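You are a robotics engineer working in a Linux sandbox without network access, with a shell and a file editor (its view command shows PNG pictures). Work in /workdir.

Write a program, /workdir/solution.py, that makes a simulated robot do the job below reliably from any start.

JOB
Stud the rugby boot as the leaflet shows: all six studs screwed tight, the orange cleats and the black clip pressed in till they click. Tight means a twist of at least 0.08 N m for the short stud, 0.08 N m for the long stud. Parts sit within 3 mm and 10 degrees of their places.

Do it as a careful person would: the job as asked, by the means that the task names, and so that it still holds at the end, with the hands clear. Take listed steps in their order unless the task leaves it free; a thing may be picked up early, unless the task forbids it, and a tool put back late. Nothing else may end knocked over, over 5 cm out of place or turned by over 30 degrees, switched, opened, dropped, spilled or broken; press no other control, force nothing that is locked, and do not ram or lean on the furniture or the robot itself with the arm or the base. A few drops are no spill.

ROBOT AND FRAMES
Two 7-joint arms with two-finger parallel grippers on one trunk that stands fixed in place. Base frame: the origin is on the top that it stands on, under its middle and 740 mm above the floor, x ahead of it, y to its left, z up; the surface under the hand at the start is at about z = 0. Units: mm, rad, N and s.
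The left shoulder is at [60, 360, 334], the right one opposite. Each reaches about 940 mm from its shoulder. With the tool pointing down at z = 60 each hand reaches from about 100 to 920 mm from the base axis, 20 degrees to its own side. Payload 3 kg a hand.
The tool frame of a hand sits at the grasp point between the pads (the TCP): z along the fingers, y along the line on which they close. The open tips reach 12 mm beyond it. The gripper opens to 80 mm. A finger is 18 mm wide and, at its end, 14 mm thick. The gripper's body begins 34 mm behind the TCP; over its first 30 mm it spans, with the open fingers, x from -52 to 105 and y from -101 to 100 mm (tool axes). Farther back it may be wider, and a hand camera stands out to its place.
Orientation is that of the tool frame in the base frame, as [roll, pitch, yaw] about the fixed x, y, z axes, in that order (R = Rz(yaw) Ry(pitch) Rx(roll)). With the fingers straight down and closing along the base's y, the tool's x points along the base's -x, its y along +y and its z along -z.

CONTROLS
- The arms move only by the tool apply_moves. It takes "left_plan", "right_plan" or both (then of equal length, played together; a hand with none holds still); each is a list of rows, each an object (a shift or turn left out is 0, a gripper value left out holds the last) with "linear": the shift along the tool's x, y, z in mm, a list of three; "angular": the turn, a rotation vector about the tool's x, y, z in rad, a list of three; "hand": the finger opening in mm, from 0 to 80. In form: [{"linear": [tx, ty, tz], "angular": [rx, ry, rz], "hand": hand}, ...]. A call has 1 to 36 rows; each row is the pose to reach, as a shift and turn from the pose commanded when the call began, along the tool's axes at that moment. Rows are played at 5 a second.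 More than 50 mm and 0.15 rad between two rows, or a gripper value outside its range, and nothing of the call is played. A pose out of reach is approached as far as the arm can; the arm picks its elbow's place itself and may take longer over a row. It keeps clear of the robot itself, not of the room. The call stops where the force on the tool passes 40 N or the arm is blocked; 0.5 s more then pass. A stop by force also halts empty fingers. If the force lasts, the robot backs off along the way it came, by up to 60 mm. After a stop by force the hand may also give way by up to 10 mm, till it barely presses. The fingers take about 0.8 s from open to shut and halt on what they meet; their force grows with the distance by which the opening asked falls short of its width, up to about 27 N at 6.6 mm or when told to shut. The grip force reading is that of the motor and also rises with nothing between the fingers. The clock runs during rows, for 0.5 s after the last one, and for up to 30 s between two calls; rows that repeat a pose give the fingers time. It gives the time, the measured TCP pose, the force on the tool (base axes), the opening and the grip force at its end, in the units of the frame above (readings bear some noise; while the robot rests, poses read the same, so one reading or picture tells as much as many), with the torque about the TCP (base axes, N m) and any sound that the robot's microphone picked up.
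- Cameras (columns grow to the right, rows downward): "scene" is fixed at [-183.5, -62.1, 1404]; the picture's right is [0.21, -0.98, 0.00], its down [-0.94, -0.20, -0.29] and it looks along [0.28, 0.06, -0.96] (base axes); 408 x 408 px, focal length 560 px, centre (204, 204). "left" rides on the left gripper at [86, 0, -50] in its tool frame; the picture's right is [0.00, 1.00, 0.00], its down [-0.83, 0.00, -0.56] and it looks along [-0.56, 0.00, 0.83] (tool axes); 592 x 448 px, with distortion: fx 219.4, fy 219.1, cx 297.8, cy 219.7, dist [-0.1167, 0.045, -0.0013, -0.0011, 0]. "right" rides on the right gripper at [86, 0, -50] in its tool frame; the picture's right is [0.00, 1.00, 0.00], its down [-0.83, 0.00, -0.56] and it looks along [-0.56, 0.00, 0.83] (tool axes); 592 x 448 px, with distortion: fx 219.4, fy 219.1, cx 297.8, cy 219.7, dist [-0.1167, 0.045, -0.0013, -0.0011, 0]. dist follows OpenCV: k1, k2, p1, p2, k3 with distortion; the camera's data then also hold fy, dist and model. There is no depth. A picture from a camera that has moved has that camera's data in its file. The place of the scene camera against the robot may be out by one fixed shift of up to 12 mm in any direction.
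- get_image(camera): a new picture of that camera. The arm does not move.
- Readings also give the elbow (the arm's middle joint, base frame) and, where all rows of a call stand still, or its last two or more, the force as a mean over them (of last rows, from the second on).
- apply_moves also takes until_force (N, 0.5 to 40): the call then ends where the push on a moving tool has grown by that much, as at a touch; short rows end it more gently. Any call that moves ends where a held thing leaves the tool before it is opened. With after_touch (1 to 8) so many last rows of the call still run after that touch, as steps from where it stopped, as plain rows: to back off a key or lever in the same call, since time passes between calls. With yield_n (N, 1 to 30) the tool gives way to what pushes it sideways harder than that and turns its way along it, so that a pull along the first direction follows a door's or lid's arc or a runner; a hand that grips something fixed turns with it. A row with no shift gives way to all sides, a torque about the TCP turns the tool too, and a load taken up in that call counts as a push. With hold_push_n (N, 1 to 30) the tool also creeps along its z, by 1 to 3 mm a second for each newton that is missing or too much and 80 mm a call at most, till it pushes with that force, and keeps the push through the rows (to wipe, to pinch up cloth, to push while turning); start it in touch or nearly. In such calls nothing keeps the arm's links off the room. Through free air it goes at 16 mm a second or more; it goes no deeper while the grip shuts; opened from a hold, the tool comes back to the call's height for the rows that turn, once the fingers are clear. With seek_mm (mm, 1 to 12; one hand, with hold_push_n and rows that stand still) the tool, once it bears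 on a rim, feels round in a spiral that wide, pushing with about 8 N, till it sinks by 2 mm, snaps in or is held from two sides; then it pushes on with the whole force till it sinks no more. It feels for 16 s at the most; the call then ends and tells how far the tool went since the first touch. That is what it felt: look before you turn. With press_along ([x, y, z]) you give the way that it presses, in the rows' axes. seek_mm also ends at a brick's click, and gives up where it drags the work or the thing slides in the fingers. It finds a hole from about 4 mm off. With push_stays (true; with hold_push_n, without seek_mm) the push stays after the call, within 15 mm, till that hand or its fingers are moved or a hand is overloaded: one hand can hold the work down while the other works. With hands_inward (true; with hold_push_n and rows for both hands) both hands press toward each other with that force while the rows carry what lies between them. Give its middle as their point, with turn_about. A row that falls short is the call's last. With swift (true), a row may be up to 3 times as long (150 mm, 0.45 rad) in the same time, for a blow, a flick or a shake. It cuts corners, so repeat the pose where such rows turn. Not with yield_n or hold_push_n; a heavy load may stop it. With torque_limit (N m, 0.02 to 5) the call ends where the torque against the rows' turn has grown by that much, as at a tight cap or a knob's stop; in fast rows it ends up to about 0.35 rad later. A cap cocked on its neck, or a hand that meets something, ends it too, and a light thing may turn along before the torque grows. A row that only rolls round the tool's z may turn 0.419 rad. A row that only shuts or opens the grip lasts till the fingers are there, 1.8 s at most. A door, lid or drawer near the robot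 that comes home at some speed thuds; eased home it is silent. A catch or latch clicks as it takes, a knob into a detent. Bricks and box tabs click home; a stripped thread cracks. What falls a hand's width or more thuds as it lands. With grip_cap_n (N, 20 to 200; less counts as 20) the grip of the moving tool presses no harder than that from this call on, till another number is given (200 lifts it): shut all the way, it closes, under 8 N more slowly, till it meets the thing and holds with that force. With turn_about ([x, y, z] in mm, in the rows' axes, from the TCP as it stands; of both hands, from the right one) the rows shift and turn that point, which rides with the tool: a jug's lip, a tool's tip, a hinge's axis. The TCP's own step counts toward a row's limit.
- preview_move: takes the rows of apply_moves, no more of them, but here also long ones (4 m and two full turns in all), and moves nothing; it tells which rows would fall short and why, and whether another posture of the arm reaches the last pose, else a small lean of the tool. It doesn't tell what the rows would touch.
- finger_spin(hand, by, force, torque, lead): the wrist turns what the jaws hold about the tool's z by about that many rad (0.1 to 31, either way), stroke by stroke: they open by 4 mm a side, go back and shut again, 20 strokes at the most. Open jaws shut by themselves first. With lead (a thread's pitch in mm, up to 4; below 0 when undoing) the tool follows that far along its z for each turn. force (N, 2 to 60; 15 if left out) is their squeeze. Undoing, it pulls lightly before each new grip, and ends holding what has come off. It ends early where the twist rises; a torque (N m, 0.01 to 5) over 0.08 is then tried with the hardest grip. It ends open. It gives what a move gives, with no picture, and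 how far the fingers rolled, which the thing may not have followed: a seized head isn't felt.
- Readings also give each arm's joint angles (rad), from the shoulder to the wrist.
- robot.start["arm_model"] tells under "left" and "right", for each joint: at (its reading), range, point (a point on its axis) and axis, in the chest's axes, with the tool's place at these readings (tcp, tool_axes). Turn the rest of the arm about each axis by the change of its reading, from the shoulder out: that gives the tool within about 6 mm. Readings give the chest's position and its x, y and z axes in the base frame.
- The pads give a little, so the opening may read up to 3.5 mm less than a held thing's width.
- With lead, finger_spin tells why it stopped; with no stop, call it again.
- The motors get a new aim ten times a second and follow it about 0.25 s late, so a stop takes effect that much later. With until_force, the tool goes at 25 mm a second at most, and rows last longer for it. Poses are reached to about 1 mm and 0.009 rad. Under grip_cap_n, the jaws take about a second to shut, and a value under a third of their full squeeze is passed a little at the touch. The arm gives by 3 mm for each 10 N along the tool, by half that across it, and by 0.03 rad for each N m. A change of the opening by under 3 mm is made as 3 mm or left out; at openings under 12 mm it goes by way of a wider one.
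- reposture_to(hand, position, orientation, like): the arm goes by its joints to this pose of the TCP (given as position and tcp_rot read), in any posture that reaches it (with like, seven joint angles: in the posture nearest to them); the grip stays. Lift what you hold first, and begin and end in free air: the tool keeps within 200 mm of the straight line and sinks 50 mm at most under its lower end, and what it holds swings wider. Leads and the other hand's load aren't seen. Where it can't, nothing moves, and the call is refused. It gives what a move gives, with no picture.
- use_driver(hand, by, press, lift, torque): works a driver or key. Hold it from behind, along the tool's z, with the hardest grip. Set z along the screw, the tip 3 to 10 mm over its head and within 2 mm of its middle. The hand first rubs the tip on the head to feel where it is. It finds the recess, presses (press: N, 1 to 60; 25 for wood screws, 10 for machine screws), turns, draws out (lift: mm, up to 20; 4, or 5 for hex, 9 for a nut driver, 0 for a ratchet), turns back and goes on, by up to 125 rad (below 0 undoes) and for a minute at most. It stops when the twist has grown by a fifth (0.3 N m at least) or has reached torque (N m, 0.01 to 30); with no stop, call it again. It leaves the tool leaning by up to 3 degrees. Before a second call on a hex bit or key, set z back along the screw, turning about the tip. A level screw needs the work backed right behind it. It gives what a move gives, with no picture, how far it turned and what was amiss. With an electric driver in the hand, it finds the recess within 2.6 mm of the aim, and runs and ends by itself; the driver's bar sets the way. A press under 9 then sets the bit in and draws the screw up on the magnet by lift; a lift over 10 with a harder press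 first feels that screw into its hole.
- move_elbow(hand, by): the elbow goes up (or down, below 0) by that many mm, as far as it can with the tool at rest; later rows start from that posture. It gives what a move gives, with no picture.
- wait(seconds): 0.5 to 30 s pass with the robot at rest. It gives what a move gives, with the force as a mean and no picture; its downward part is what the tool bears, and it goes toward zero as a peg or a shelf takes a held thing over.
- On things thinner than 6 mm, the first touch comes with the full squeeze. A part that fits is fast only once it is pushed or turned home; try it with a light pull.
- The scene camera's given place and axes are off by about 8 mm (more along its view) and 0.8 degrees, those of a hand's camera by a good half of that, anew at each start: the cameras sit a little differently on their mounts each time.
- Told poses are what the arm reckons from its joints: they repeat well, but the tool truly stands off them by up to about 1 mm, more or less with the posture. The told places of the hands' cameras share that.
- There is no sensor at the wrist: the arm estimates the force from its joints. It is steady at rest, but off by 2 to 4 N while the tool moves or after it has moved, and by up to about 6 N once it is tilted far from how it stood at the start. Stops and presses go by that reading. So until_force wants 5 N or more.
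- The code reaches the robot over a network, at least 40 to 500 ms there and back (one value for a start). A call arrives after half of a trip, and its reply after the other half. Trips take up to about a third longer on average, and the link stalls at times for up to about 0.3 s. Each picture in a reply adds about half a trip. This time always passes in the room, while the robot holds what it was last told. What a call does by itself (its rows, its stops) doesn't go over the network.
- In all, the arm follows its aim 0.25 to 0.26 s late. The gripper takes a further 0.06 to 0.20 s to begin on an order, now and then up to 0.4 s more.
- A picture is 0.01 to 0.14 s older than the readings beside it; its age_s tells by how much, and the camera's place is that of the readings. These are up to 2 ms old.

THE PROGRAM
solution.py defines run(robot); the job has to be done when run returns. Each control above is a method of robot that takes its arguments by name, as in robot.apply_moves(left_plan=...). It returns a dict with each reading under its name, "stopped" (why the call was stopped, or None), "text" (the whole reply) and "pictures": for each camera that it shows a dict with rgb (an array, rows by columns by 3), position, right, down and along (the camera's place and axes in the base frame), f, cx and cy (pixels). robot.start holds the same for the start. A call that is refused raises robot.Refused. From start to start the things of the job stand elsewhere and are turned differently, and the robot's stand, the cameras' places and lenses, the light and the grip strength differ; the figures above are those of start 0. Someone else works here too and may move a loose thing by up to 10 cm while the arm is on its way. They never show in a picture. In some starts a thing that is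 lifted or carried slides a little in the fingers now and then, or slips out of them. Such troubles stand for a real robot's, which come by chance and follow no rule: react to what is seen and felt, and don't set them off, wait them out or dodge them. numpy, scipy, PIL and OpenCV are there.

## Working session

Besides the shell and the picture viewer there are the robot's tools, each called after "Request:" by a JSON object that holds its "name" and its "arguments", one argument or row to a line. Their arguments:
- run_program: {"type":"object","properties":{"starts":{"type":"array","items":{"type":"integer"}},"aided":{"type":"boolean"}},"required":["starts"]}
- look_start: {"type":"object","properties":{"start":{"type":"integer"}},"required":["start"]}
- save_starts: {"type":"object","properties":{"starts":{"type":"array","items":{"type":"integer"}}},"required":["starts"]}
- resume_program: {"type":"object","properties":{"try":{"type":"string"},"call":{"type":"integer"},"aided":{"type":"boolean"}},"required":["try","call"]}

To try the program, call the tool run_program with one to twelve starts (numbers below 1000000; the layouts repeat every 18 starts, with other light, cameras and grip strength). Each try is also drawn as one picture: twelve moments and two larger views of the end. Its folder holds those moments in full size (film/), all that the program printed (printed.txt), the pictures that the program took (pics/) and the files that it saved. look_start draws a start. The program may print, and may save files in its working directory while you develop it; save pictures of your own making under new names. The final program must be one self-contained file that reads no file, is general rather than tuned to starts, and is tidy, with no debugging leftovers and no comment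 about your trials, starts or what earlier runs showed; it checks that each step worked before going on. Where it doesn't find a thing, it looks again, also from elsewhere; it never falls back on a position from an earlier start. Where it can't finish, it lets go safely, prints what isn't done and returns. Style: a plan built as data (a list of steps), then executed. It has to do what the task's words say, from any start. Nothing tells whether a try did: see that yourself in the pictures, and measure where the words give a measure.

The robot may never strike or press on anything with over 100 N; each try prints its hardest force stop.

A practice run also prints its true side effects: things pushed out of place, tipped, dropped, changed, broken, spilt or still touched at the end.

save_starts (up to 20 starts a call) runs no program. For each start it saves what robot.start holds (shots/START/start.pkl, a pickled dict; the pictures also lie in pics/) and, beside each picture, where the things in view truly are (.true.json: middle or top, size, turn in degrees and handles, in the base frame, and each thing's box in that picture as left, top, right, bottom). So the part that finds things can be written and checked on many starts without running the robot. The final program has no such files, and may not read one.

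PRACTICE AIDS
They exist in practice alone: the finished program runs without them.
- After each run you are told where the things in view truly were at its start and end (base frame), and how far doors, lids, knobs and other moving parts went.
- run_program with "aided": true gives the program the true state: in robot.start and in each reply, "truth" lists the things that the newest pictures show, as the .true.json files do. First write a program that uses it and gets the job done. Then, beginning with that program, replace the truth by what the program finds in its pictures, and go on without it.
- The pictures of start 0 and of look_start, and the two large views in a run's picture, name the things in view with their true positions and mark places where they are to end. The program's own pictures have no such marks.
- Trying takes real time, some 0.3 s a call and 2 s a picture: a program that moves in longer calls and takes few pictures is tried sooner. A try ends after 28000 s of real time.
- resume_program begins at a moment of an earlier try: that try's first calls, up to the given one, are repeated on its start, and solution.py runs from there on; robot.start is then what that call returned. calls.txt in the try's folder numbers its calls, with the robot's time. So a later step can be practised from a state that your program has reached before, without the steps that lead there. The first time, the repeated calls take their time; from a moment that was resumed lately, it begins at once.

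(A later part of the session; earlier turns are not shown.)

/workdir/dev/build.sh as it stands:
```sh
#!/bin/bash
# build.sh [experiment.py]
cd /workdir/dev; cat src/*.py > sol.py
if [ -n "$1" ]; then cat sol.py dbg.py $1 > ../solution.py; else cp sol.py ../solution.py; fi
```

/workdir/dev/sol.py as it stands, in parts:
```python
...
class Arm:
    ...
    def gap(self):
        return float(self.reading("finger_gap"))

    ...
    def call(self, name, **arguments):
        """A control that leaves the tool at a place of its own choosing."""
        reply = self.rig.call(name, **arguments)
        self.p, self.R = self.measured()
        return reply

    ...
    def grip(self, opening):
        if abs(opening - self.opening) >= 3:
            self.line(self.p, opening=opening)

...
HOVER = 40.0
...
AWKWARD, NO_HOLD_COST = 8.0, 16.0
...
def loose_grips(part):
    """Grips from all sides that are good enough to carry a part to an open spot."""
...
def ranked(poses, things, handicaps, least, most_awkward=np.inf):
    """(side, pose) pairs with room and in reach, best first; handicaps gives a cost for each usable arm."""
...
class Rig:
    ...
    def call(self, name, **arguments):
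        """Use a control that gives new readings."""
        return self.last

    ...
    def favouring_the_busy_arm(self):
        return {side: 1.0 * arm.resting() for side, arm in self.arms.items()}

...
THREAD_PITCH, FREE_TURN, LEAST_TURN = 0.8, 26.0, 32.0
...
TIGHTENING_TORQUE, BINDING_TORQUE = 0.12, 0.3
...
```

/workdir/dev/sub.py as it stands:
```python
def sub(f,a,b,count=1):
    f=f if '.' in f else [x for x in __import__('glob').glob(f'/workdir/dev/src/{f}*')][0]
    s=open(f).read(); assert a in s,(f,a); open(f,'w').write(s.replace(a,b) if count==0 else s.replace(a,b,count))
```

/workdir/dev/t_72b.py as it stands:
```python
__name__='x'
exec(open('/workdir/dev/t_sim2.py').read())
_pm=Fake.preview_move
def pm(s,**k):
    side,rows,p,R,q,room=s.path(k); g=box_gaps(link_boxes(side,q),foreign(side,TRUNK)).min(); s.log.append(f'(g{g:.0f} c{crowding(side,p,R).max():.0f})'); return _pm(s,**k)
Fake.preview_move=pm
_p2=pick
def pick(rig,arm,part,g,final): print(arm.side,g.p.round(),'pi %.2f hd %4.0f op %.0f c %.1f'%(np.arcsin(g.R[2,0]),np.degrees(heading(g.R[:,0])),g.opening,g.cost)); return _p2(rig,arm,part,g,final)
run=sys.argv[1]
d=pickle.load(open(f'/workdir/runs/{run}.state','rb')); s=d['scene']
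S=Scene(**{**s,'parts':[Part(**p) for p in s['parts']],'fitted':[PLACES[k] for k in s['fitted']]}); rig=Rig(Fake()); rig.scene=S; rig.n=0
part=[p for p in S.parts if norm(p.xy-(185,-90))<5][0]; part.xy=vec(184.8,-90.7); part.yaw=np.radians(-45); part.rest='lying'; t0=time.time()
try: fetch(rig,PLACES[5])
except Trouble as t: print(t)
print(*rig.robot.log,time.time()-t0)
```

Request:
{"name": "run_program", "arguments": {
  "starts": [36,54,4,10,13],
  "aided": true
}}

```text
start 36: the program ran to its end; ended at 273 s after 129 calls; force stops 0; side effects: none; picture: runs/039_start36/film.png
truly, at the start (base frame, mm): long stud middle [292.0, 281.0, 8.0], turned -76.0 degrees; long stud middle [199.0, 110.0, 8.0], turned -16.0 degrees; short stud middle [185.0, -90.0, 8.0], turned -137.0 degrees; short stud middle [157.0, 136.0, 8.0], turned 166.0 degrees; short stud middle [387.0, 39.0, 8.0], turned -41.0 degrees; short stud middle [378.0, 0.0, 8.0], turned -38.0 degrees; grip cleat middle [120.0, 50.0, 6.0], turned 172.0 degrees; grip cleat middle [352.0, -148.0, 6.0], turned 80.0 degrees; grip cleat middle [328.0, 102.0, 6.0], turned -109.0 degrees; grip cleat middle [343.0, -101.0, 6.0], turned 94.0 degrees; shank clip middle [50.0, -191.0, 8.0], turned 151.0 degrees; leaflet middle [521.0, -29.0, 133.0], turned -91.0 degrees; parts bin middle [501.0, 395.0, 63.0], turned -87.0 degrees; rugby boot middle [256.0, -50.0, 79.0], turned -90.0 degrees; stud holder middle [266.0, 185.0, 8.0], turned -90.0 degrees
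truly, at the end (base frame, mm): long stud middle [292.0, 281.0, 8.0], turned -76.0 degrees; long stud middle [199.0, 110.0, 8.0], turned -16.0 degrees; short stud middle [198.0, -91.0, 8.0], turned -93.0 degrees; short stud middle [157.0, 136.0, 8.0], turned 166.0 degrees; short stud middle [387.0, 39.0, 8.0], turned -41.0 degrees; short stud middle [378.0, 0.0, 8.0], turned -38.0 degrees; grip cleat middle [120.0, 50.0, 6.0], turned 172.0 degrees; grip cleat middle [352.0, -148.0, 6.0], turned 80.0 degrees; grip cleat middle [328.0, 102.0, 6.0], turned -109.0 degrees; grip cleat middle [343.0, -101.0, 6.0], turned 94.0 degrees; shank clip middle [50.0, -191.0, 8.0], turned 151.0 degrees; parts bin middle [501.0, 395.0, 63.0], turned -87.0 degrees; clipboard middle [501.0, -495.0, 9.0], turned -176.0 degrees; cleat holder middle [266.0, -290.0, 8.0], turned -90.0 degrees
T the left hand is empty
freed 217.6 [(array([185.36, -90.27]), 0)]
freed 264.8 [(array([185.36, -90.27]), 0)]

start 54: the program ran to its end; ended at 179 s after 115 calls; force stops 0; side effects: none; picture: runs/039_start54/film.png
truly, at the start (base frame, mm): long stud middle [292.0, 281.0, 8.0], turned -76.0 degrees; short stud middle [387.0, 39.0, 8.0], turned -41.0 degrees; short stud middle [378.0, 0.0, 8.0], turned -38.0 degrees; grip cleat middle [352.0, -148.0, 6.0], turned 80.0 degrees; grip cleat middle [328.0, 102.0, 6.0], turned -109.0 degrees; grip cleat middle [343.0, -101.0, 6.0], turned 94.0 degrees; shank clip middle [50.0, -191.0, 8.0], turned 151.0 degrees; leaflet middle [521.0, -29.0, 133.0], turned -91.0 degrees; parts bin middle [501.0, 395.0, 63.0], turned -87.0 degrees; rugby boot middle [256.0, -50.0, 79.0], turned -90.0 degrees
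truly, at the end (base frame, mm): long stud middle [292.0, 281.0, 8.0], turned -76.0 degrees; long stud middle [199.0, 110.0, 8.0], turned -16.0 degrees; short stud middle [329.0, -381.0, 8.0], turned 42.0 degrees; short stud middle [157.0, 136.0, 8.0], turned 166.0 degrees; short stud middle [387.0, 39.0, 8.0], turned -41.0 degrees; short stud middle [378.0, 0.0, 8.0], turned -38.0 degrees; grip cleat middle [120.0, 50.0, 6.0], turned 172.0 degrees; grip cleat middle [352.0, -148.0, 6.0], turned 80.0 degrees; grip cleat middle [328.0, 102.0, 6.0], turned -109.0 degrees; grip cleat middle [343.0, -101.0, 6.0], turned 94.0 degrees; shank clip middle [50.0, -191.0, 8.0], turned 151.0 degrees; parts bin middle [501.0, 395.0, 63.0], turned -87.0 degrees; clipboard middle [501.0, -495.0, 9.0], turned -176.0 degrees; cleat holder middle [266.0, -290.0, 8.0], turned -90.0 degrees
freed 174.5 [(array([ 325.39, -400.22]), 1)]

start 4: the program ran to its end; ended at 382 s after 198 calls; force stops 0; side effects: none; picture: runs/039_start4/film.png
truly, at the start (base frame, mm): long stud middle [269.0, 46.0, 8.0], turned 121.0 degrees; long stud middle [245.0, -13.0, 8.0], turned 58.0 degrees; short stud middle [278.0, 239.0, 8.0], turned -116.0 degrees; short stud middle [474.0, 89.0, 8.0], turned -94.0 degrees; short stud middle [440.0, 12.0, 8.0], turned -123.0 degrees; short stud middle [387.0, 306.0, 8.0], turned -27.0 degrees; grip cleat middle [477.0, -216.0, 6.0], turned -136.0 degrees; grip cleat middle [266.0, -201.0, 6.0], turned 52.0 degrees; grip cleat middle [449.0, -39.0, 6.0], turned -142.0 degrees; grip cleat middle [174.0, -70.0, 6.0], turned 149.0 degrees; shank clip middle [237.0, -86.0, 8.0], turned 30.0 degrees; parts bin middle [601.0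, 395.0, 63.0], turned -87.0 degrees; leaflet middle [619.0, -25.0, 133.0], turned -91.0 degrees; stud holder middle [366.0, 185.0, 8.0], turned -90.0 degrees; cleat holder middle [366.0, -290.0, 8.0], turned -90.0 degrees
truly, at the end (base frame, mm): long stud middle [269.0, 46.0, 8.0], turned 121.0 degrees; long stud middle [378.0, 47.0, 127.0], turned 91.0 degrees; short stud middle [278.0, 239.0, 8.0], turned -116.0 degrees; short stud middle [474.0, 89.0, 8.0], turned -94.0 degrees; short stud middle [440.0, 12.0, 8.0], turned -123.0 degrees; short stud middle [387.0, 306.0, 8.0], turned -27.0 degrees; grip cleat middle [266.0, -201.0, 6.0], turned 52.0 degrees; grip cleat middle [449.0, -39.0, 6.0], turned -142.0 degrees; grip cleat middle [174.0, -70.0, 6.0], turned 149.0 degrees; shank clip middle [237.0, -86.0, 8.0], turned 30.0 degrees; rugby boot middle [358.0, -50.0, 79.0], turned -89.0 degrees; stud holder middle [366.0, 185.0, 8.0], turned -90.0 degrees; leaflet middle [619.0, -25.0, 133.0], turned -91.0 degrees; parts bin middle [601.0, 395.0, 63.0], turned -87.0 degrees; cleat holder middle [366.0, -290.0, 8.0], turned -90.0 degrees
True 36.28533388230814
[('long ', 92.0, [377.0, 46.0, 127.0]), ('rugby', -90.0, [357.0, -51.0, 79.0])] next 0.12 12 ['fingers rolled: 0.035', 'stopped: the twist at the wrist rose to ']
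[('long ', 91.0, [377.0, 46.0, 127.0]), ('rugby', -90.0, [357.0, -51.0, 79.0])] next 0.12 12 ['fingers rolled: 0.017', 'stopped: the twist at the wrist rose to ']
[('long ', 91.0, [378.0, 46.0, 127.0]), ('rugby', -90.0, [357.0, -51.0, 79.0])] next 0.15 12 ['fingers rolled: 0.017', 'stopped: the twist at the wrist rose to ']
[('long ', 90.0, [378.0, 46.0, 127.0]), ('rugby', -90.0, [357.0, -51.0, 79.0])] next 0.18 8 ['fingers rolled: 0.995']
[('long ', 90.0, [378.0, 46.0, 127.0]), ('rugby', -90.0, [357.0, -51.0, 79.0])] next 0.22 11 ['fingers rolled: 0.035', 'stopped: the twist at the wrist rose to ']
[('long ', 90.0, [378.0, 46.0, 127.0]), ('rugby', -90.0, [357.0, -50.0, 79.0])] next 0.26 8 ['fingers rolled: 0.995']
[('long ', 90.0, [378.0, 46.0, 127.0]), ('rugby', -90.0, [357.0, -50.0, 79.0])] next 0.32 8 ['fingers rolled: 0.995']
[('long ', 91.0, [378.0, 47.0, 127.0]), ('rugby', -89.0, [358.0, -50.0, 79.0])] next None

start 10: the program ran to its end; ended at 470 s after 204 calls; force stops 0; side effects: bt boot tipped; picture: runs/039_start10/film.png
truly, at the start (base frame, mm): long stud middle [253.0, 276.0, 8.0], turned -16.0 degrees; long stud middle [237.0, 323.0, 8.0], turned -71.0 degrees; short stud middle [410.0, 456.0, 8.0], turned -46.0 degrees; short stud middle [501.0, 309.0, 8.0], turned 119.0 degrees; short stud middle [393.0, 313.0, 8.0], turned 150.0 degrees; short stud middle [460.0, 44.0, 8.0], turned -137.0 degrees; grip cleat middle [447.0, 260.0, 6.0], turned -127.0 degrees; grip cleat middle [181.0, -172.0, 6.0], turned 101.0 degrees; grip cleat middle [205.0, 68.0, 6.0], turned 155.0 degrees; grip cleat middle [193.0, -16.0, 6.0], turned -72.0 degrees; shank clip middle [181.0, 124.0, 8.0], turned 51.0 degrees; leaflet middle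 [623.0, 150.0, 133.0], turned -90.0 degrees; rugby boot middle [356.0, 150.0, 79.0], turned -90.0 degrees; parts bin middle [601.0, 595.0, 63.0], turned -87.0 degrees; stud holder middle [349.0, 367.0, 8.0], turned -82.0 degrees; cleat holder middle [366.0, -90.0, 8.0], turned -90.0 degrees
truly, at the end (base frame, mm): long stud middle [236.0, 305.0, 8.0], turned -107.0 degrees; long stud middle [237.0, 324.0, 8.0], turned -71.0 degrees; short stud middle [198.0, 123.0, 12.0], turned 83.0 degrees; short stud middle [501.0, 309.0, 8.0], turned 119.0 degrees; short stud middle [393.0, 313.0, 8.0], turned 150.0 degrees; short stud middle [460.0, 44.0, 8.0], turned -137.0 degrees; grip cleat middle [447.0, 260.0, 6.0], turned -127.0 degrees; grip cleat middle [181.0, -172.0, 6.0], turned 101.0 degrees; grip cleat middle [205.0, 68.0, 6.0], turned 155.0 degrees; grip cleat middle [193.0, -16.0, 6.0], turned -72.0 degrees; shank clip middle [175.0, 130.0, 7.0], turned 62.0 degrees; rugby boot middle [246.0, 150.0, 53.0], turned -97.0 degrees; leaflet middle [623.0, 150.0, 133.0], turned -90.0 degrees; cleat holder middle [366.0, -90.0, 8.0], turned -90.0 degrees; stud holder middle [349.0, 367.0, 8.0], turned -82.0 degrees; parts bin middle [601.0, 595.0, 63.0], turned -87.0 degrees
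True 36.39033388230814
[('short', 91.0, [388.0, 119.0, 132.0]), ('rugby', -91.0, [356.0, 149.0, 79.0])] next 0.12 12 ['fingers rolled: 0.035', 'stopped: the twist at the wrist rose to ']
[('short', 89.0, [388.0, 119.0, 132.0]), ('rugby', -91.0, [356.0, 149.0, 79.0])] next 0.12 12 ['fingers rolled: 0.035', 'stopped: the twist at the wrist rose to ']
[('short', 89.0, [388.0, 119.0, 132.0]), ('rugby', -91.0, [356.0, 149.0, 79.0])] next 0.15 9 ['fingers rolled: 0.995']
[('short', 89.0, [388.0, 119.0, 132.0]), ('rugby', -91.0, [356.0, 149.0, 79.0])] next 0.18 13 ['fingers rolled: 0.035', 'stopped: the twist at the wrist rose to ']
[('short', 87.0, [384.0, 119.0, 132.0]), ('rugby', -93.0, [354.0, 150.0, 79.0])] next 0.22 23 ['fingers rolled: 0.785', 'stopped: the twist at the wrist rose to ']
[('short', 84.0, [378.0, 119.0, 132.0]), ('rugby', -96.0, [349.0, 151.0, 79.0])] next 0.26 16 ['fingers rolled: 0.175', 'stopped: the grip shut on nothing']
[('rugby', -97.0, [246.0, 150.0, 53.0])] next 0.32 3 ['fingers rolled: 0.0', 'stopped: the jaws are shut, and hold not']
[('rugby', -97.0, [246.0, 150.0, 53.0])] next None

start 13: the program ran to its end; ended at 381 s after 205 calls; force stops 0; side effects: none; picture: runs/039_start13/film.png
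truly, at the start (base frame, mm): long stud middle [264.0, 3.0, 8.0], turned -179.0 degrees; long stud middle [436.0, 41.0, 8.0], turned 150.0 degrees; short stud middle [259.0, 146.0, 8.0], turned 123.0 degrees; short stud middle [447.0, 138.0, 8.0], turned -169.0 degrees; short stud middle [222.0, 290.0, 8.0], turned -73.0 degrees; short stud middle [465.0, 363.0, 8.0], turned 39.0 degrees; grip cleat middle [480.0, -71.0, 6.0], turned -1.0 degrees; grip cleat middle [218.0, -175.0, 6.0], turned -59.0 degrees; grip cleat middle [291.0, -257.0, 6.0], turned 157.0 degrees; grip cleat middle [509.0, -195.0, 6.0], turned -167.0 degrees; shank clip middle [489.0, 68.0, 8.0], turned -117.0 degrees; parts bin middle [601.0, 495.0, 63.0], turned -87.0 degrees; leaflet middle [623.0, 50.0, 133.0], turned -90.0 degrees
truly, at the end (base frame, mm): long stud middle [264.0, 3.0, 8.0], turned -179.0 degrees; short stud middle [259.0, 146.0, 8.0], turned 123.0 degrees; short stud middle [447.0, 138.0, 8.0], turned -169.0 degrees; short stud middle [222.0, 290.0, 8.0], turned -73.0 degrees; short stud middle [382.0, 20.0, 132.0], turned 85.0 degrees; grip cleat middle [218.0, -175.0, 6.0], turned -59.0 degrees; grip cleat middle [291.0, -257.0, 6.0], turned 157.0 degrees; shank clip middle [489.0, 68.0, 8.0], turned -117.0 degrees; rugby boot middle [352.0, 51.0, 79.0], turned -94.0 degrees; leaflet middle [623.0, 50.0, 133.0], turned -90.0 degrees; cleat holder middle [366.0, -190.0, 8.0], turned -90.0 degrees; stud holder middle [309.0, 303.0, 8.0], turned -123.0 degrees; parts bin middle [601.0, 495.0, 63.0], turned -87.0 degrees
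True 36.100086471571174
[('short', 91.0, [389.0, 21.0, 132.0]), ('rugby', -90.0, [357.0, 51.0, 79.0])] next 0.12 11 ['fingers rolled: 0.035', 'stopped: the twist at the wrist rose to ']
[('short', 89.0, [389.0, 21.0, 132.0]), ('rugby', -90.0, [357.0, 51.0, 79.0])] next 0.12 11 ['fingers rolled: 0.035', 'stopped: the twist at the wrist rose to ']
[('short', 89.0, [389.0, 21.0, 132.0]), ('rugby', -90.0, [357.0, 51.0, 79.0])] next 0.15 12 ['fingers rolled: 0.035', 'stopped: the twist at the wrist rose to ']
[('short', 89.0, [389.0, 21.0, 132.0]), ('rugby', -90.0, [357.0, 51.0, 79.0])] next 0.18 8 ['fingers rolled: 0.995']
[('short', 89.0, [388.0, 21.0, 132.0]), ('rugby', -91.0, [357.0, 51.0, 79.0])] next 0.22 12 ['fingers rolled: 0.035', 'stopped: the twist at the wrist rose to ']
[('short', 88.0, [387.0, 21.0, 132.0]), ('rugby', -92.0, [355.0, 51.0, 79.0])] next 0.26 8 ['fingers rolled: 0.995']
[('short', 87.0, [385.0, 21.0, 132.0]), ('rugby', -93.0, [354.0, 52.0, 79.0])] next 0.32 14 ['fingers rolled: 0.995']
[('short', 85.0, [382.0, 20.0, 132.0]), ('rugby', -94.0, [352.0, 51.0, 79.0])] next None
```

```bash
cd /workdir/dev; export OMP_NUM_THREADS=1; python3 - <<'E'
from sub import sub
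sub('85','''    """Turn a stud home; tells whether its twist rose to the tightening torque at the thread's end."""
    for _ in range(5):
        reply = arm.call("finger_spin", hand=arm.side, by=20, force=20, torque=TIGHTENING_TORQUE, lead=THREAD_PITCH)
        arm.opening = arm.gap()
        rig.turned[place] += reply["fingers rolled"]
        if "rose to the torque" in reply["text"] and rig.turned[place] > LEAST_TURN:
            return True
        if "nothing" in reply["text"]:
            break
    return False
''','''    """Turn a stud home and try it again there; tells whether it bears the tightening torque at the thread's end."""
    by = 20
    for _ in range(6):
        reply = arm.call("finger_spin", hand=arm.side, by=by, force=20, torque=TIGHTENING_TORQUE, lead=THREAD_PITCH)
        arm.opening = arm.gap()
        rig.turned[place] += reply["fingers rolled"]
        tight = "rose to the torque" in reply["text"] and rig.turned[place] > LEAST_TURN
        if tight and reply["fingers rolled"] < LAST_GIVE or "nothing" in reply["text"]:
            break
        by = 1 if tight else by
    return tight
''')
sub('85','THREAD_PITCH, FREE_TURN, LEAST_TURN = 0.8, 26.0, 32.0','THREAD_PITCH, FREE_TURN, LEAST_TURN, LAST_GIVE = 0.8, 26.0, 32.0, 0.08')
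sub('80','''    grips = ranked(loose_grips(part), slimmed, rig.favouring_the_busy_arm(), max(room, 1))
''','''    grips = loose_grips(part)
    grips.cost += AWKWARD * rig.tight_corner * grips.sweeping()
    grips = ranked(grips, slimmed, rig.favouring_the_busy_arm(), max(room, 1))
''')
sub('80','if grip.opening > grip.width + 20 else ()','if grip.sweeping() else ()')
sub('65','''        return self.p + self.back * HOVER
''','''        return self.p + self.back * HOVER

    def sweeping(self):
        """Whether the fingers start so far apart that one of them has to slide the part along."""
        return self.opening > self.width + 20
''')
sub('80','"""Shut the fingers; from far apart by small steps, since one of them then has to slide the part along."""','"""Shut the fingers, by small steps where they have to slide the part along."""')
E
./build.sh; sed -i 's/^try: fetch/if len(sys.argv)>2: S.boot=S.jig.copy(); S.fitted=[]\n_r=Arm.reach\ndef reach(s,p,R,onward=None,ignore=None):\n    if ignore is part: s.rig.robot.log.append("\\n%s%s pi%.2f hd%.0f op%.0f"%("T" if rig.tight_corner else "",s.side[0],np.arcsin(R[2,0]),np.degrees(heading(R[:,0])),s.opening))\n    return _r(s,p,R,onward,ignore)\nArm.reach=reach\ntry: fetch/' t_72b.py;  (python3 t_72b.py 037_start72/state_0775 > a.txt & python3 t_72b.py 037_start72/state_0775 s > b.txt; wait); cut -c1-110 a.txt; echo; cut -c1-110 b.txt; grep -h -E "preview|pick|close_on" ../runs/039_start36/log.txt | sed -E 's/\[ +/[/g; s/ +/ /g' | cut -c1-170 | head -16
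```

```text
left [ 171. -105.   18.] pi -0.50 hd  158 op 63 c 27.2
right [ 348. -401.   17.] pi -0.28 hd -155 op 32 c 3.3
right [357. 175.  15.] pi -0.00 hd -180 op 13 c 2.3
(g40 c0) (g40 c0) 
r pi-0.54 hd172 op33 0 
r pi-0.50 hd180 op64 0 
r pi-0.54 hd165 op64 0 
l pi-0.54 hd180 op33 0 
l pi-0.54 hd172 op33 0 
l pi-0.54 hd-172 op65 0 
r pi-0.54 hd-172 op64 0 
r pi-0.54 hd158 op64 0 
Tr pi-0.54 hd172 op33 0 
Tr pi-0.54 hd180 op33 0 
Tl pi-0.50 hd158 op65 (g-64 c0) l27a 0 0 (g-63 c0) B (g40 c0) (g40 c0) (g40 c0) (g40 c0) (g40 c0) r3 0 0 (g40 

left [ 172. -106.   17.] pi -0.42 hd  158 op 63 c 19.9
right [ 348. -401.   17.] pi -0.28 hd -155 op 32 c 3.3
right [357. 175.  15.] pi -0.00 hd  180 op 13 c 2.3
(g40 c0) (g40 c0) 
r pi-0.46 hd172 op33 0 
l pi-0.42 hd158 op63 (g17 c32) x 
r pi-0.50 hd180 op64 0 
r pi-0.50 hd158 op64 0 
r pi-0.46 hd165 op33 0 
l pi-0.38 hd180 op33 0 
l pi-0.50 hd172 op33 0 
l pi-0.50 hd180 op33 0 
l pi-0.34 hd172 op64 0 
l pi-0.54 hd158 op64 0 
l pi-0.42 hd-172 op64 0 
r pi-0.50 hd-172 op33 0 
r pi-0.38 hd180 op33 0 
l pi-0.54 hd-172 op34 0 
r pi-0.38 hd158 op63 0 
r pi-0.42 hd-165 op63 0 
Tr pi-0.46 hd172 op33 0 
Tr pi-0.54 hd-158 op33 0 
Tr pi-0.46 hd165 op33 0 
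Tl pi-0.42 hd158 op63 (g17 c32) x (g-72 c0) l20a 0 0 (g-73 c0) B (g40 c0) (g40 c0) (g40 c0) (g40 c0) (g40 c0) 
81 apply pick>confirm>look>line left p=[177.7 -90.4 58.1] gap=33.0 F=[0.9 -1.2 3.6] t=159.0 [2.36 0.56 -0.9 2.52 -0.5 0.23 1.99] 
83 apply <genexpr>>relocate>pick>line left p=[177.5 -90.6 37.3] gap=33.0 F=[0.8 -1.2 1.2] t=160.9 [2.32 0.63 -0.85 2.5 -0.48 0.18 2. ] 
84 apply relocate>pick>settle>line left p=[178. -90.5 20.5] gap=33.0 F=[-0.3 -0.7 2.1] t=162.4 [2.29 0.68 -0.81 2.48 -0.47 0.15 2.01] 
85 apply relocate>pick>settle>line left p=[175.2 -90.1 20.7] gap=33.0 F=[-0.7 0.2 0.7] t=163.4 [2.29 0.67 -0.81 2.48 -0.46 0.16 2.01] 
86 apply relocate>pick>settle>line left p=[176.3 -90.3 21.2] gap=33.0 F=[0.1 -0.6 1.6] t=164.5 [2.27 0.66 -0.8 2.48 -0.55 0.16 2.07] 
87 apply <genexpr>>relocate>pick>line left p=[176.2 -90.5 18.5] gap=33.0 F=[-0.2 -0.3 2.3] t=165.8 [2.26 0.67 -0.8 2.48 -0.55 0.16 2.07] 
88 apply relocate>pick>close_on>line left p=[175.4 -90.8 19.9] gap=0.0 F=[-1.8 -1.1 7.1] t=167.2 [2.27 0.67 -0.8 2.48 -0.55 0.16 2.07] 
89 apply relocate>pick>grip>line left p=[175.5 -90.6 20. ] gap=33.0 F=[-0.1 -1.5 2.1] t=169.3 [2.27 0.67 -0.8 2.48 -0.55 0.16 2.07] 
90 apply <genexpr>>relocate>pick>line left p=[176.2 -90.2 57.9] gap=33.0 F=[-1.1 -1.2 -1.4] t=170.4 [2.38 0.57 -0.91 2.52 -0.47 0.22 1.96] 
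107 apply pick>confirm>look>line left p=[177.2 -90.2 57. ] gap=33.0 F=[-0.8 -1.8 1.5] t=217.6 [2.36 0.56 -0.89 2.52 -0.5 0.23 1.98] 
125 apply pick>confirm>look>line left p=[174.7 -90.5 59.6] gap=33.0 F=[-0.5 0.8 -0.5] t=264.8 [-0.76 -0.56 2.24 2.52 -0.47 0.23 1.96] 
```

```bash
cd /workdir/dev; mkdir -p bak/src040; cp src/* bak/src040/; ./build.sh; python3 -m py_compile ../solution.py && echo ok; wc ../solution.py; python3 -m pyflakes ../solution.py 2>&1 | head
```

```text
ok
 1945 11866 89777 ../solution.py
python3.13: No module named pyflakes
```

```bash
cd /workdir/dev; cat src/85_fit.py src/90_job.py
```

```text
# ---------------------------------------------------------------- fitting a part

FOOT_TO_TCP = SEAT_TO_TCP + 5
SEARCH = np.array([(0, 0), (1.7, 0), (-1.7, 0), (0.8, 1.4), (-0.8, -1.4), (0.8, -1.4), (-0.8, 1.4),
                   (3.4, 0), (-3.4, 0), (5, 0), (-5, 0), (0, 0)]) @ np.eye(2, 3)
START_TURN, TEST_LIFTS, THREAD_PLAY = 1.2, (5.5, 10.0), 2.3
THREAD_PITCH, FREE_TURN, LEAST_TURN, LAST_GIVE = 0.8, 26.0, 32.0, 0.08
STROKE, HEX_FACE = np.pi, np.pi / 3
TIGHTENING_TORQUE, BINDING_TORQUE = 0.12, 0.3
PRESS_FORCE, HOME_FORCE = 32.0, 22.0
STANDS_OUT = {"cleat": 15.0, "clip": 10.0}
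LONE_SHIFT = 6.0
FOREFOOT, FOREFOOT_HALF_WIDTH = vec(1, -50, 0), 44.0
SEATED = -14.0, 8.0
FINGER_THICKNESS = 14.0


def fitting_axes(scene, arm):
    return tool(MIRROR[arm.side] * np.pi / 2 + scene.boot[5] / 100)


def measure_boot(rig, arm, place):
    """Measure the boot anew from above a place; tells whether the place's own mouth is open."""
    scene = rig.scene
    rig.use(arm.side)
    places = [other for other in PLACES if other is place or other not in scene.fitted]
    for height, aside in ((70, 45), (90, 75), (120, 60)):
        R = fitting_axes(scene, arm)
        arm.travel(scene.mouth(place) + height * UP - aside * R[:, 0], R)
        pose, sightings = sight_boot(rig.look(arm), scene.boot, places)
        shift = norm(replace(scene, boot=pose).mouth(place) - scene.mouth(place))
        credible = len(sightings) > 1 or place not in scene.fitted or shift < LONE_SHIFT
        is_open = credible and any(seen is place for _, seen, _ in sightings)
        if is_open or len(sightings) > 1:
            scene.boot = pose
        if is_open or place in scene.fitted:
            break
    return is_open


def reseat(rig, arm):
    """Push a boot that has rolled aside on its jig back with the back of a finger; tells whether there was need."""
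    scene = rig.scene
    home, across = scene.on_jig(FOREFOOT), boot_axes(scene.jig)[1][:, 0]
    aside = (scene.on_boot(FOREFOOT) - home) @ across
    if SEATED[0] < aside < SEATED[1]:
        return False
    out = across * np.sign(aside)
    arm = rig.use(arm.side if arm.side in fitters(home + 90 * out) else opposite(arm.side))
    end = home + out * (FOREFOOT_HALF_WIDTH + arm.gap() / 2 + FINGER_THICKNESS) - 3 * UP
    start = end + out * (abs(aside) + 8)
    arm.travel(start + 60 * UP, fitting_axes(scene, arm))
    if not arm.line(start, until_force=10)["stopped"]:
        arm.line(end, step=1.5, rest=2)
        scene.boot = scene.boot - np.r_[across * aside, 0, 0, 0]
    arm.line(start, step=10)
    arm.line(start + 60 * UP)
    return True


def look_at_place(rig, arm, place):
    """See that the boot sits on its jig, and where; tells whether a place is open."""
    is_open = measure_boot(rig, arm, place)
    return measure_boot(rig, arm, place) if reseat(rig, arm) else is_open


def bear_down(arm, mouth, depth):
    """Lower the hand by small steps till its part bears on the boot, or would be that deep in a mouth."""
    free = arm.push()
    for z in mouth[2] + FOOT_TO_TCP - np.arange(1.8, depth, 1.3):
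        arm.line(np.r_[arm.p[:2], z], step=1.5, rest=2)
        if arm.push() - free + 3 * (arm.measured()[0][2] - z) > 5:
            break


def sole_rise(before, after, mouth):
    """By how much the sole round a mouth lies higher in one view than in another; None if it is quite unlike."""
    points = grid(mouth, np.eye(3), 24, 24, 0.5)
    shown = np.all([view.shows(points) & ~hidden(view.p, points, box(mouth + 20 * UP, (11, 11, 22))[None])
                    for view in (before, after)], 0)

    def pattern(view, rise):
        tone = tones(view.sample(points + rise * UP))
        return np.tanh(10 * (blurred(tone, 0.5, 0.5) - blurred(tone, 3, 0.5)))[shown].ravel()

    match, rise = max((np.corrcoef(pattern(before, 0), pattern(after, rise))[0, 1], rise) for rise in np.arange(-3, 12, 0.5))
    return rise if match > 0.45 else None


def catch_thread(rig, arm, place):
    """Set a stud on its socket and turn it a little; tells whether the boot then follows a light pull."""
    start, R, mouth = arm.p, arm.R, rig.scene.mouth(place)
    bear_down(arm, mouth, 6)
    arm.line(arm.p, R @ turn(2, START_TURN))
    view, bearing = rig.look(arm), np.r_[arm.p[:2], arm.measured()[0][2]]
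    for lift in TEST_LIFTS:
        before, height = view, arm.measured()[0][2]
        arm.line(bearing + lift * UP, step=2)
        view = rig.look(arm)
        rise = sole_rise(before, view, mouth)
        if lift == TEST_LIFTS[-1] if rise is None else arm.measured()[0][2] - height - rise < THREAD_PLAY:
            arm.line(bearing, step=2)
            return True
    arm.line(start + 4 * UP, R, step=4)
    return False


def snap_in(rig, arm, place, touches):
    """Lower a cleat or the clip, and press it home if it sinks deeper than on the rim; tells whether it snapped in."""
    start, free, snaps, mouth = arm.p, arm.push(), rig.snaps, rig.scene.mouth(place)
    bear_down(arm, mouth, 9)
    touches.append(arm.measured()[0][2] - mouth[2])
    if rig.snaps == snaps and touches[-1] < max(touches) - 2.5:
        press(rig, arm, free + PRESS_FORCE, mouth[2])
    if rig.snaps > snaps:
        return True
    arm.line(start + 2 * UP, step=4)
    return False


def press(rig, arm, force, lowest):
    """Press down by small steps till something snaps in, up to a force."""
    snaps = rig.snaps
    while rig.snaps == snaps and arm.push() < force and arm.p[2] > lowest and not rig.last["stopped"]:
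        arm.line(arm.p - 1.3 * UP, rest=1)


def insert(rig, place, engage):
    """Fetch a part and engage it in its place, trying round the aim that worked last; gives the arm."""
    scene, arm = rig.scene, fetch(rig, place)
    habit = arm.side, SHAPES[place.kind].ready
    for offset in rig.aims.get(habit, 0 * UP) + SEARCH:
        if not look_at_place(rig, arm, place):
            raise Trouble(f"the place for the {place.kind} does not show")
        R = fitting_axes(scene, arm)
        arm.settle(scene.mouth(place) + (FOOT_TO_TCP + 4) * UP + R @ offset, R, within=0.4)
        check_held(arm, SHAPES[place.kind].grip_width)
        if engage(rig, arm, place):
            rig.aims[habit] = offset
            scene.fitted.append(place)
            return arm
    arm.line(arm.p + 50 * UP)
    raise Trouble(f"the {place.kind} does not enter its place")


def leave(rig, arm, place):
    """Open the fingers, lift the hand off a fitted part, and see that the part has stayed."""
    arm.line(arm.measured()[0])
    arm.grip(SHAPES[place.kind].grip_width + 11)
    arm.laden = False
    arm.line(arm.p + 50 * UP, step=15)
    if look_at_place(rig, arm, place):
        rig.scene.fitted.remove(place)
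        raise Trouble(f"the {place.kind} has not stayed in its place")


def press_from_above(rig, place):
    """Press on a fitted part with the tips of the shut fingers; tells whether it snapped in or bore the force."""
    scene, sides = rig.scene, fitters(rig.scene.mouth(place))
    arm = rig.use(min(sides, key=lambda side: sides[side] + 3 * rig.arms[side].resting()))
    touch = scene.mouth(place) + (STANDS_OUT[place.kind] + TIP) * UP
    arm.travel(touch + 30 * UP, fitting_axes(scene, arm))
    arm.grip(0)
    arm.settle(touch + 4 * UP, within=1.0, until_force=10)
    free, snaps = arm.push(), rig.snaps
    press(rig, arm, free + HOME_FORCE, touch[2] - 16)
    firm = rig.snaps > snaps or arm.push() - free > HOME_FORCE - 4
    arm.line(touch + 3 * UP, step=1.5)
    arm.line(touch + 30 * UP)
    return firm


def press_home(rig):
    """If fewer parts are latched than are fitted, press on each in turn, the newest first."""
    places, pops, firm = [place for place in rig.scene.fitted if place.kind in STANDS_OUT], rig.pops, []
    for place in places[-1:] + places[:-1]:
        if rig.latched() < len(places):
            firm.append(press_from_above(rig, place))
    if rig.latched() < len(places):
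        if rig.pops > pops or not all(firm):
            raise Trouble("a pressed-in part is still out of its catch")
        rig.snaps = rig.pops + len(places)


def press_in(rig, place):
    if place not in rig.scene.fitted:
        leave(rig, insert(rig, place, partial(snap_in, touches=[FOOT_TO_TCP + 1])), place)
    press_home(rig)


def wind_back(arm, place):
    """Open the fingers, and turn back by whole faces of the stud till the wrist has room for a stroke."""
    arm.grip(SHAPES[place.kind].grip_width + 10)
    back = MIRROR[arm.side] * (REST_JOINTS[6] - arm.joints()[6]) - STROKE / 2
    arm.roll(HEX_FACE * round(back / HEX_FACE))


def run_down(rig, arm, place):
    """Turn a stud down the free part of its thread, with the hand kept on the socket's axis; ends if it binds."""
    start, first, binds = arm.p, rig.turned[place], 0
    wind_back(arm, place)
    while rig.turned[place] < FREE_TURN and binds < 2:
        arm.line(start - UP * THREAD_PITCH * (rig.turned[place] - first + STROKE) / (2 * np.pi))
        arm.grip(0)
        if arm.gap() < 1.5:
            break
        before = arm.R
        arm.roll(STROKE, torque_limit=BINDING_TORQUE)
        rolled = wrap(heading((before.T @ arm.R)[:, 0]), STROKE / 2)
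        rig.turned[place] += rolled
        binds = binds + 1 if rolled < 1 else 0
        wind_back(arm, place)


def tighten(rig, arm, place):
    """Turn a stud home and try it again there; tells whether it bears the tightening torque at the thread's end."""
    by = 20
    for _ in range(6):
        reply = arm.call("finger_spin", hand=arm.side, by=by, force=20, torque=TIGHTENING_TORQUE, lead=THREAD_PITCH)
        arm.opening = arm.gap()
        rig.turned[place] += reply["fingers rolled"]
        tight = "rose to the torque" in reply["text"] and rig.turned[place] > LEAST_TURN
        if tight and reply["fingers rolled"] < LAST_GIVE or "nothing" in reply["text"]:
            break
        by = 1 if tight else by
    return tight


def return_to_stud(rig, place):
    """Bring open fingers round a stud that is started in its socket; gives that arm, or None if the stud is gone."""
    scene, sides = rig.scene, fitters(rig.scene.mouth(place))
    arm = rig.use(min(sides, key=sides.get))
    arm.grip(SHAPES[place.kind].grip_width + 14)
    if look_at_place(rig, arm, place):
        scene.fitted.remove(place)
        return None
    arm.travel(scene.mouth(place) + 50 * UP, fitting_axes(scene, arm))
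    arm.settle(scene.mouth(place) + (SEAT_TO_TCP + 2.5) * UP, until_force=10)
    return arm


def screw_in(rig, place):
    arm = return_to_stud(rig, place) if place in rig.scene.fitted else None
    if not arm:
        arm, rig.turned[place] = insert(rig, place, catch_thread), 0.0
    run_down(rig, arm, place)
    tight = tighten(rig, arm, place)
    leave(rig, arm, place)
    if not tight:
        raise Trouble(f"the {place.kind} is not tight after {rig.turned[place]:.0f} rad")


# ---------------------------------------------------------------- the job

TRIES, PATIENCE_S = 10, 4500.0


@dataclass(frozen=True)
class Step:
    name: str
    action: object
    arguments: tuple = ()


def clear_hands(rig):
    let_go(rig)
    for arm in rig.arms.values():
        arm.retire()


def finish(rig):
    """Take the hands clear, and come back if a part is heard to pop out meanwhile."""
    press_home(rig)
    clear_hands(rig)
    if rig.latched() < sum(place.kind in STANDS_OUT for place in rig.scene.fitted):
        raise Trouble("a pressed-in part has popped out of its catch")


def make_plan():
    """The steps, in the leaflet's order."""
    plan = [Step("find the boot", find_boot), Step("map the table", survey)]
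    for k, place in enumerate(PLACES):
        number = sum(other.kind == place.kind for other in PLACES[:k + 1])
        verb, action = ("screw in", screw_in) if "stud" in place.kind else ("press in", press_in)
        plan.append(Step(f"{verb} {place.kind} {number}", action, (place,)))
    return [*plan, Step("see that all is latched, with the hands clear", finish)]


def carry_out(rig, step):
    """Do a step, starting it again with empty hands after any trouble; tells whether it worked."""
    for attempt in range(TRIES):
        try:
            if attempt:
                let_go(rig)
            step.action(rig, *step.arguments)
            return True
        except Trouble as trouble:
            print(f"{step.name}: {trouble}")
        if attempt and rig.last["time"] > PATIENCE_S:
            break
    return False


def run(robot):
    rig, plan = Rig(robot), make_plan()
    while plan and carry_out(rig, plan[0]):
        plan.pop(0)
    if plan:
        carry_out(rig, Step("take the hands clear", clear_hands))
        print("Not done:", "; ".join(step.name for step in plan))
    else:
        print("The boot is studded.")
```

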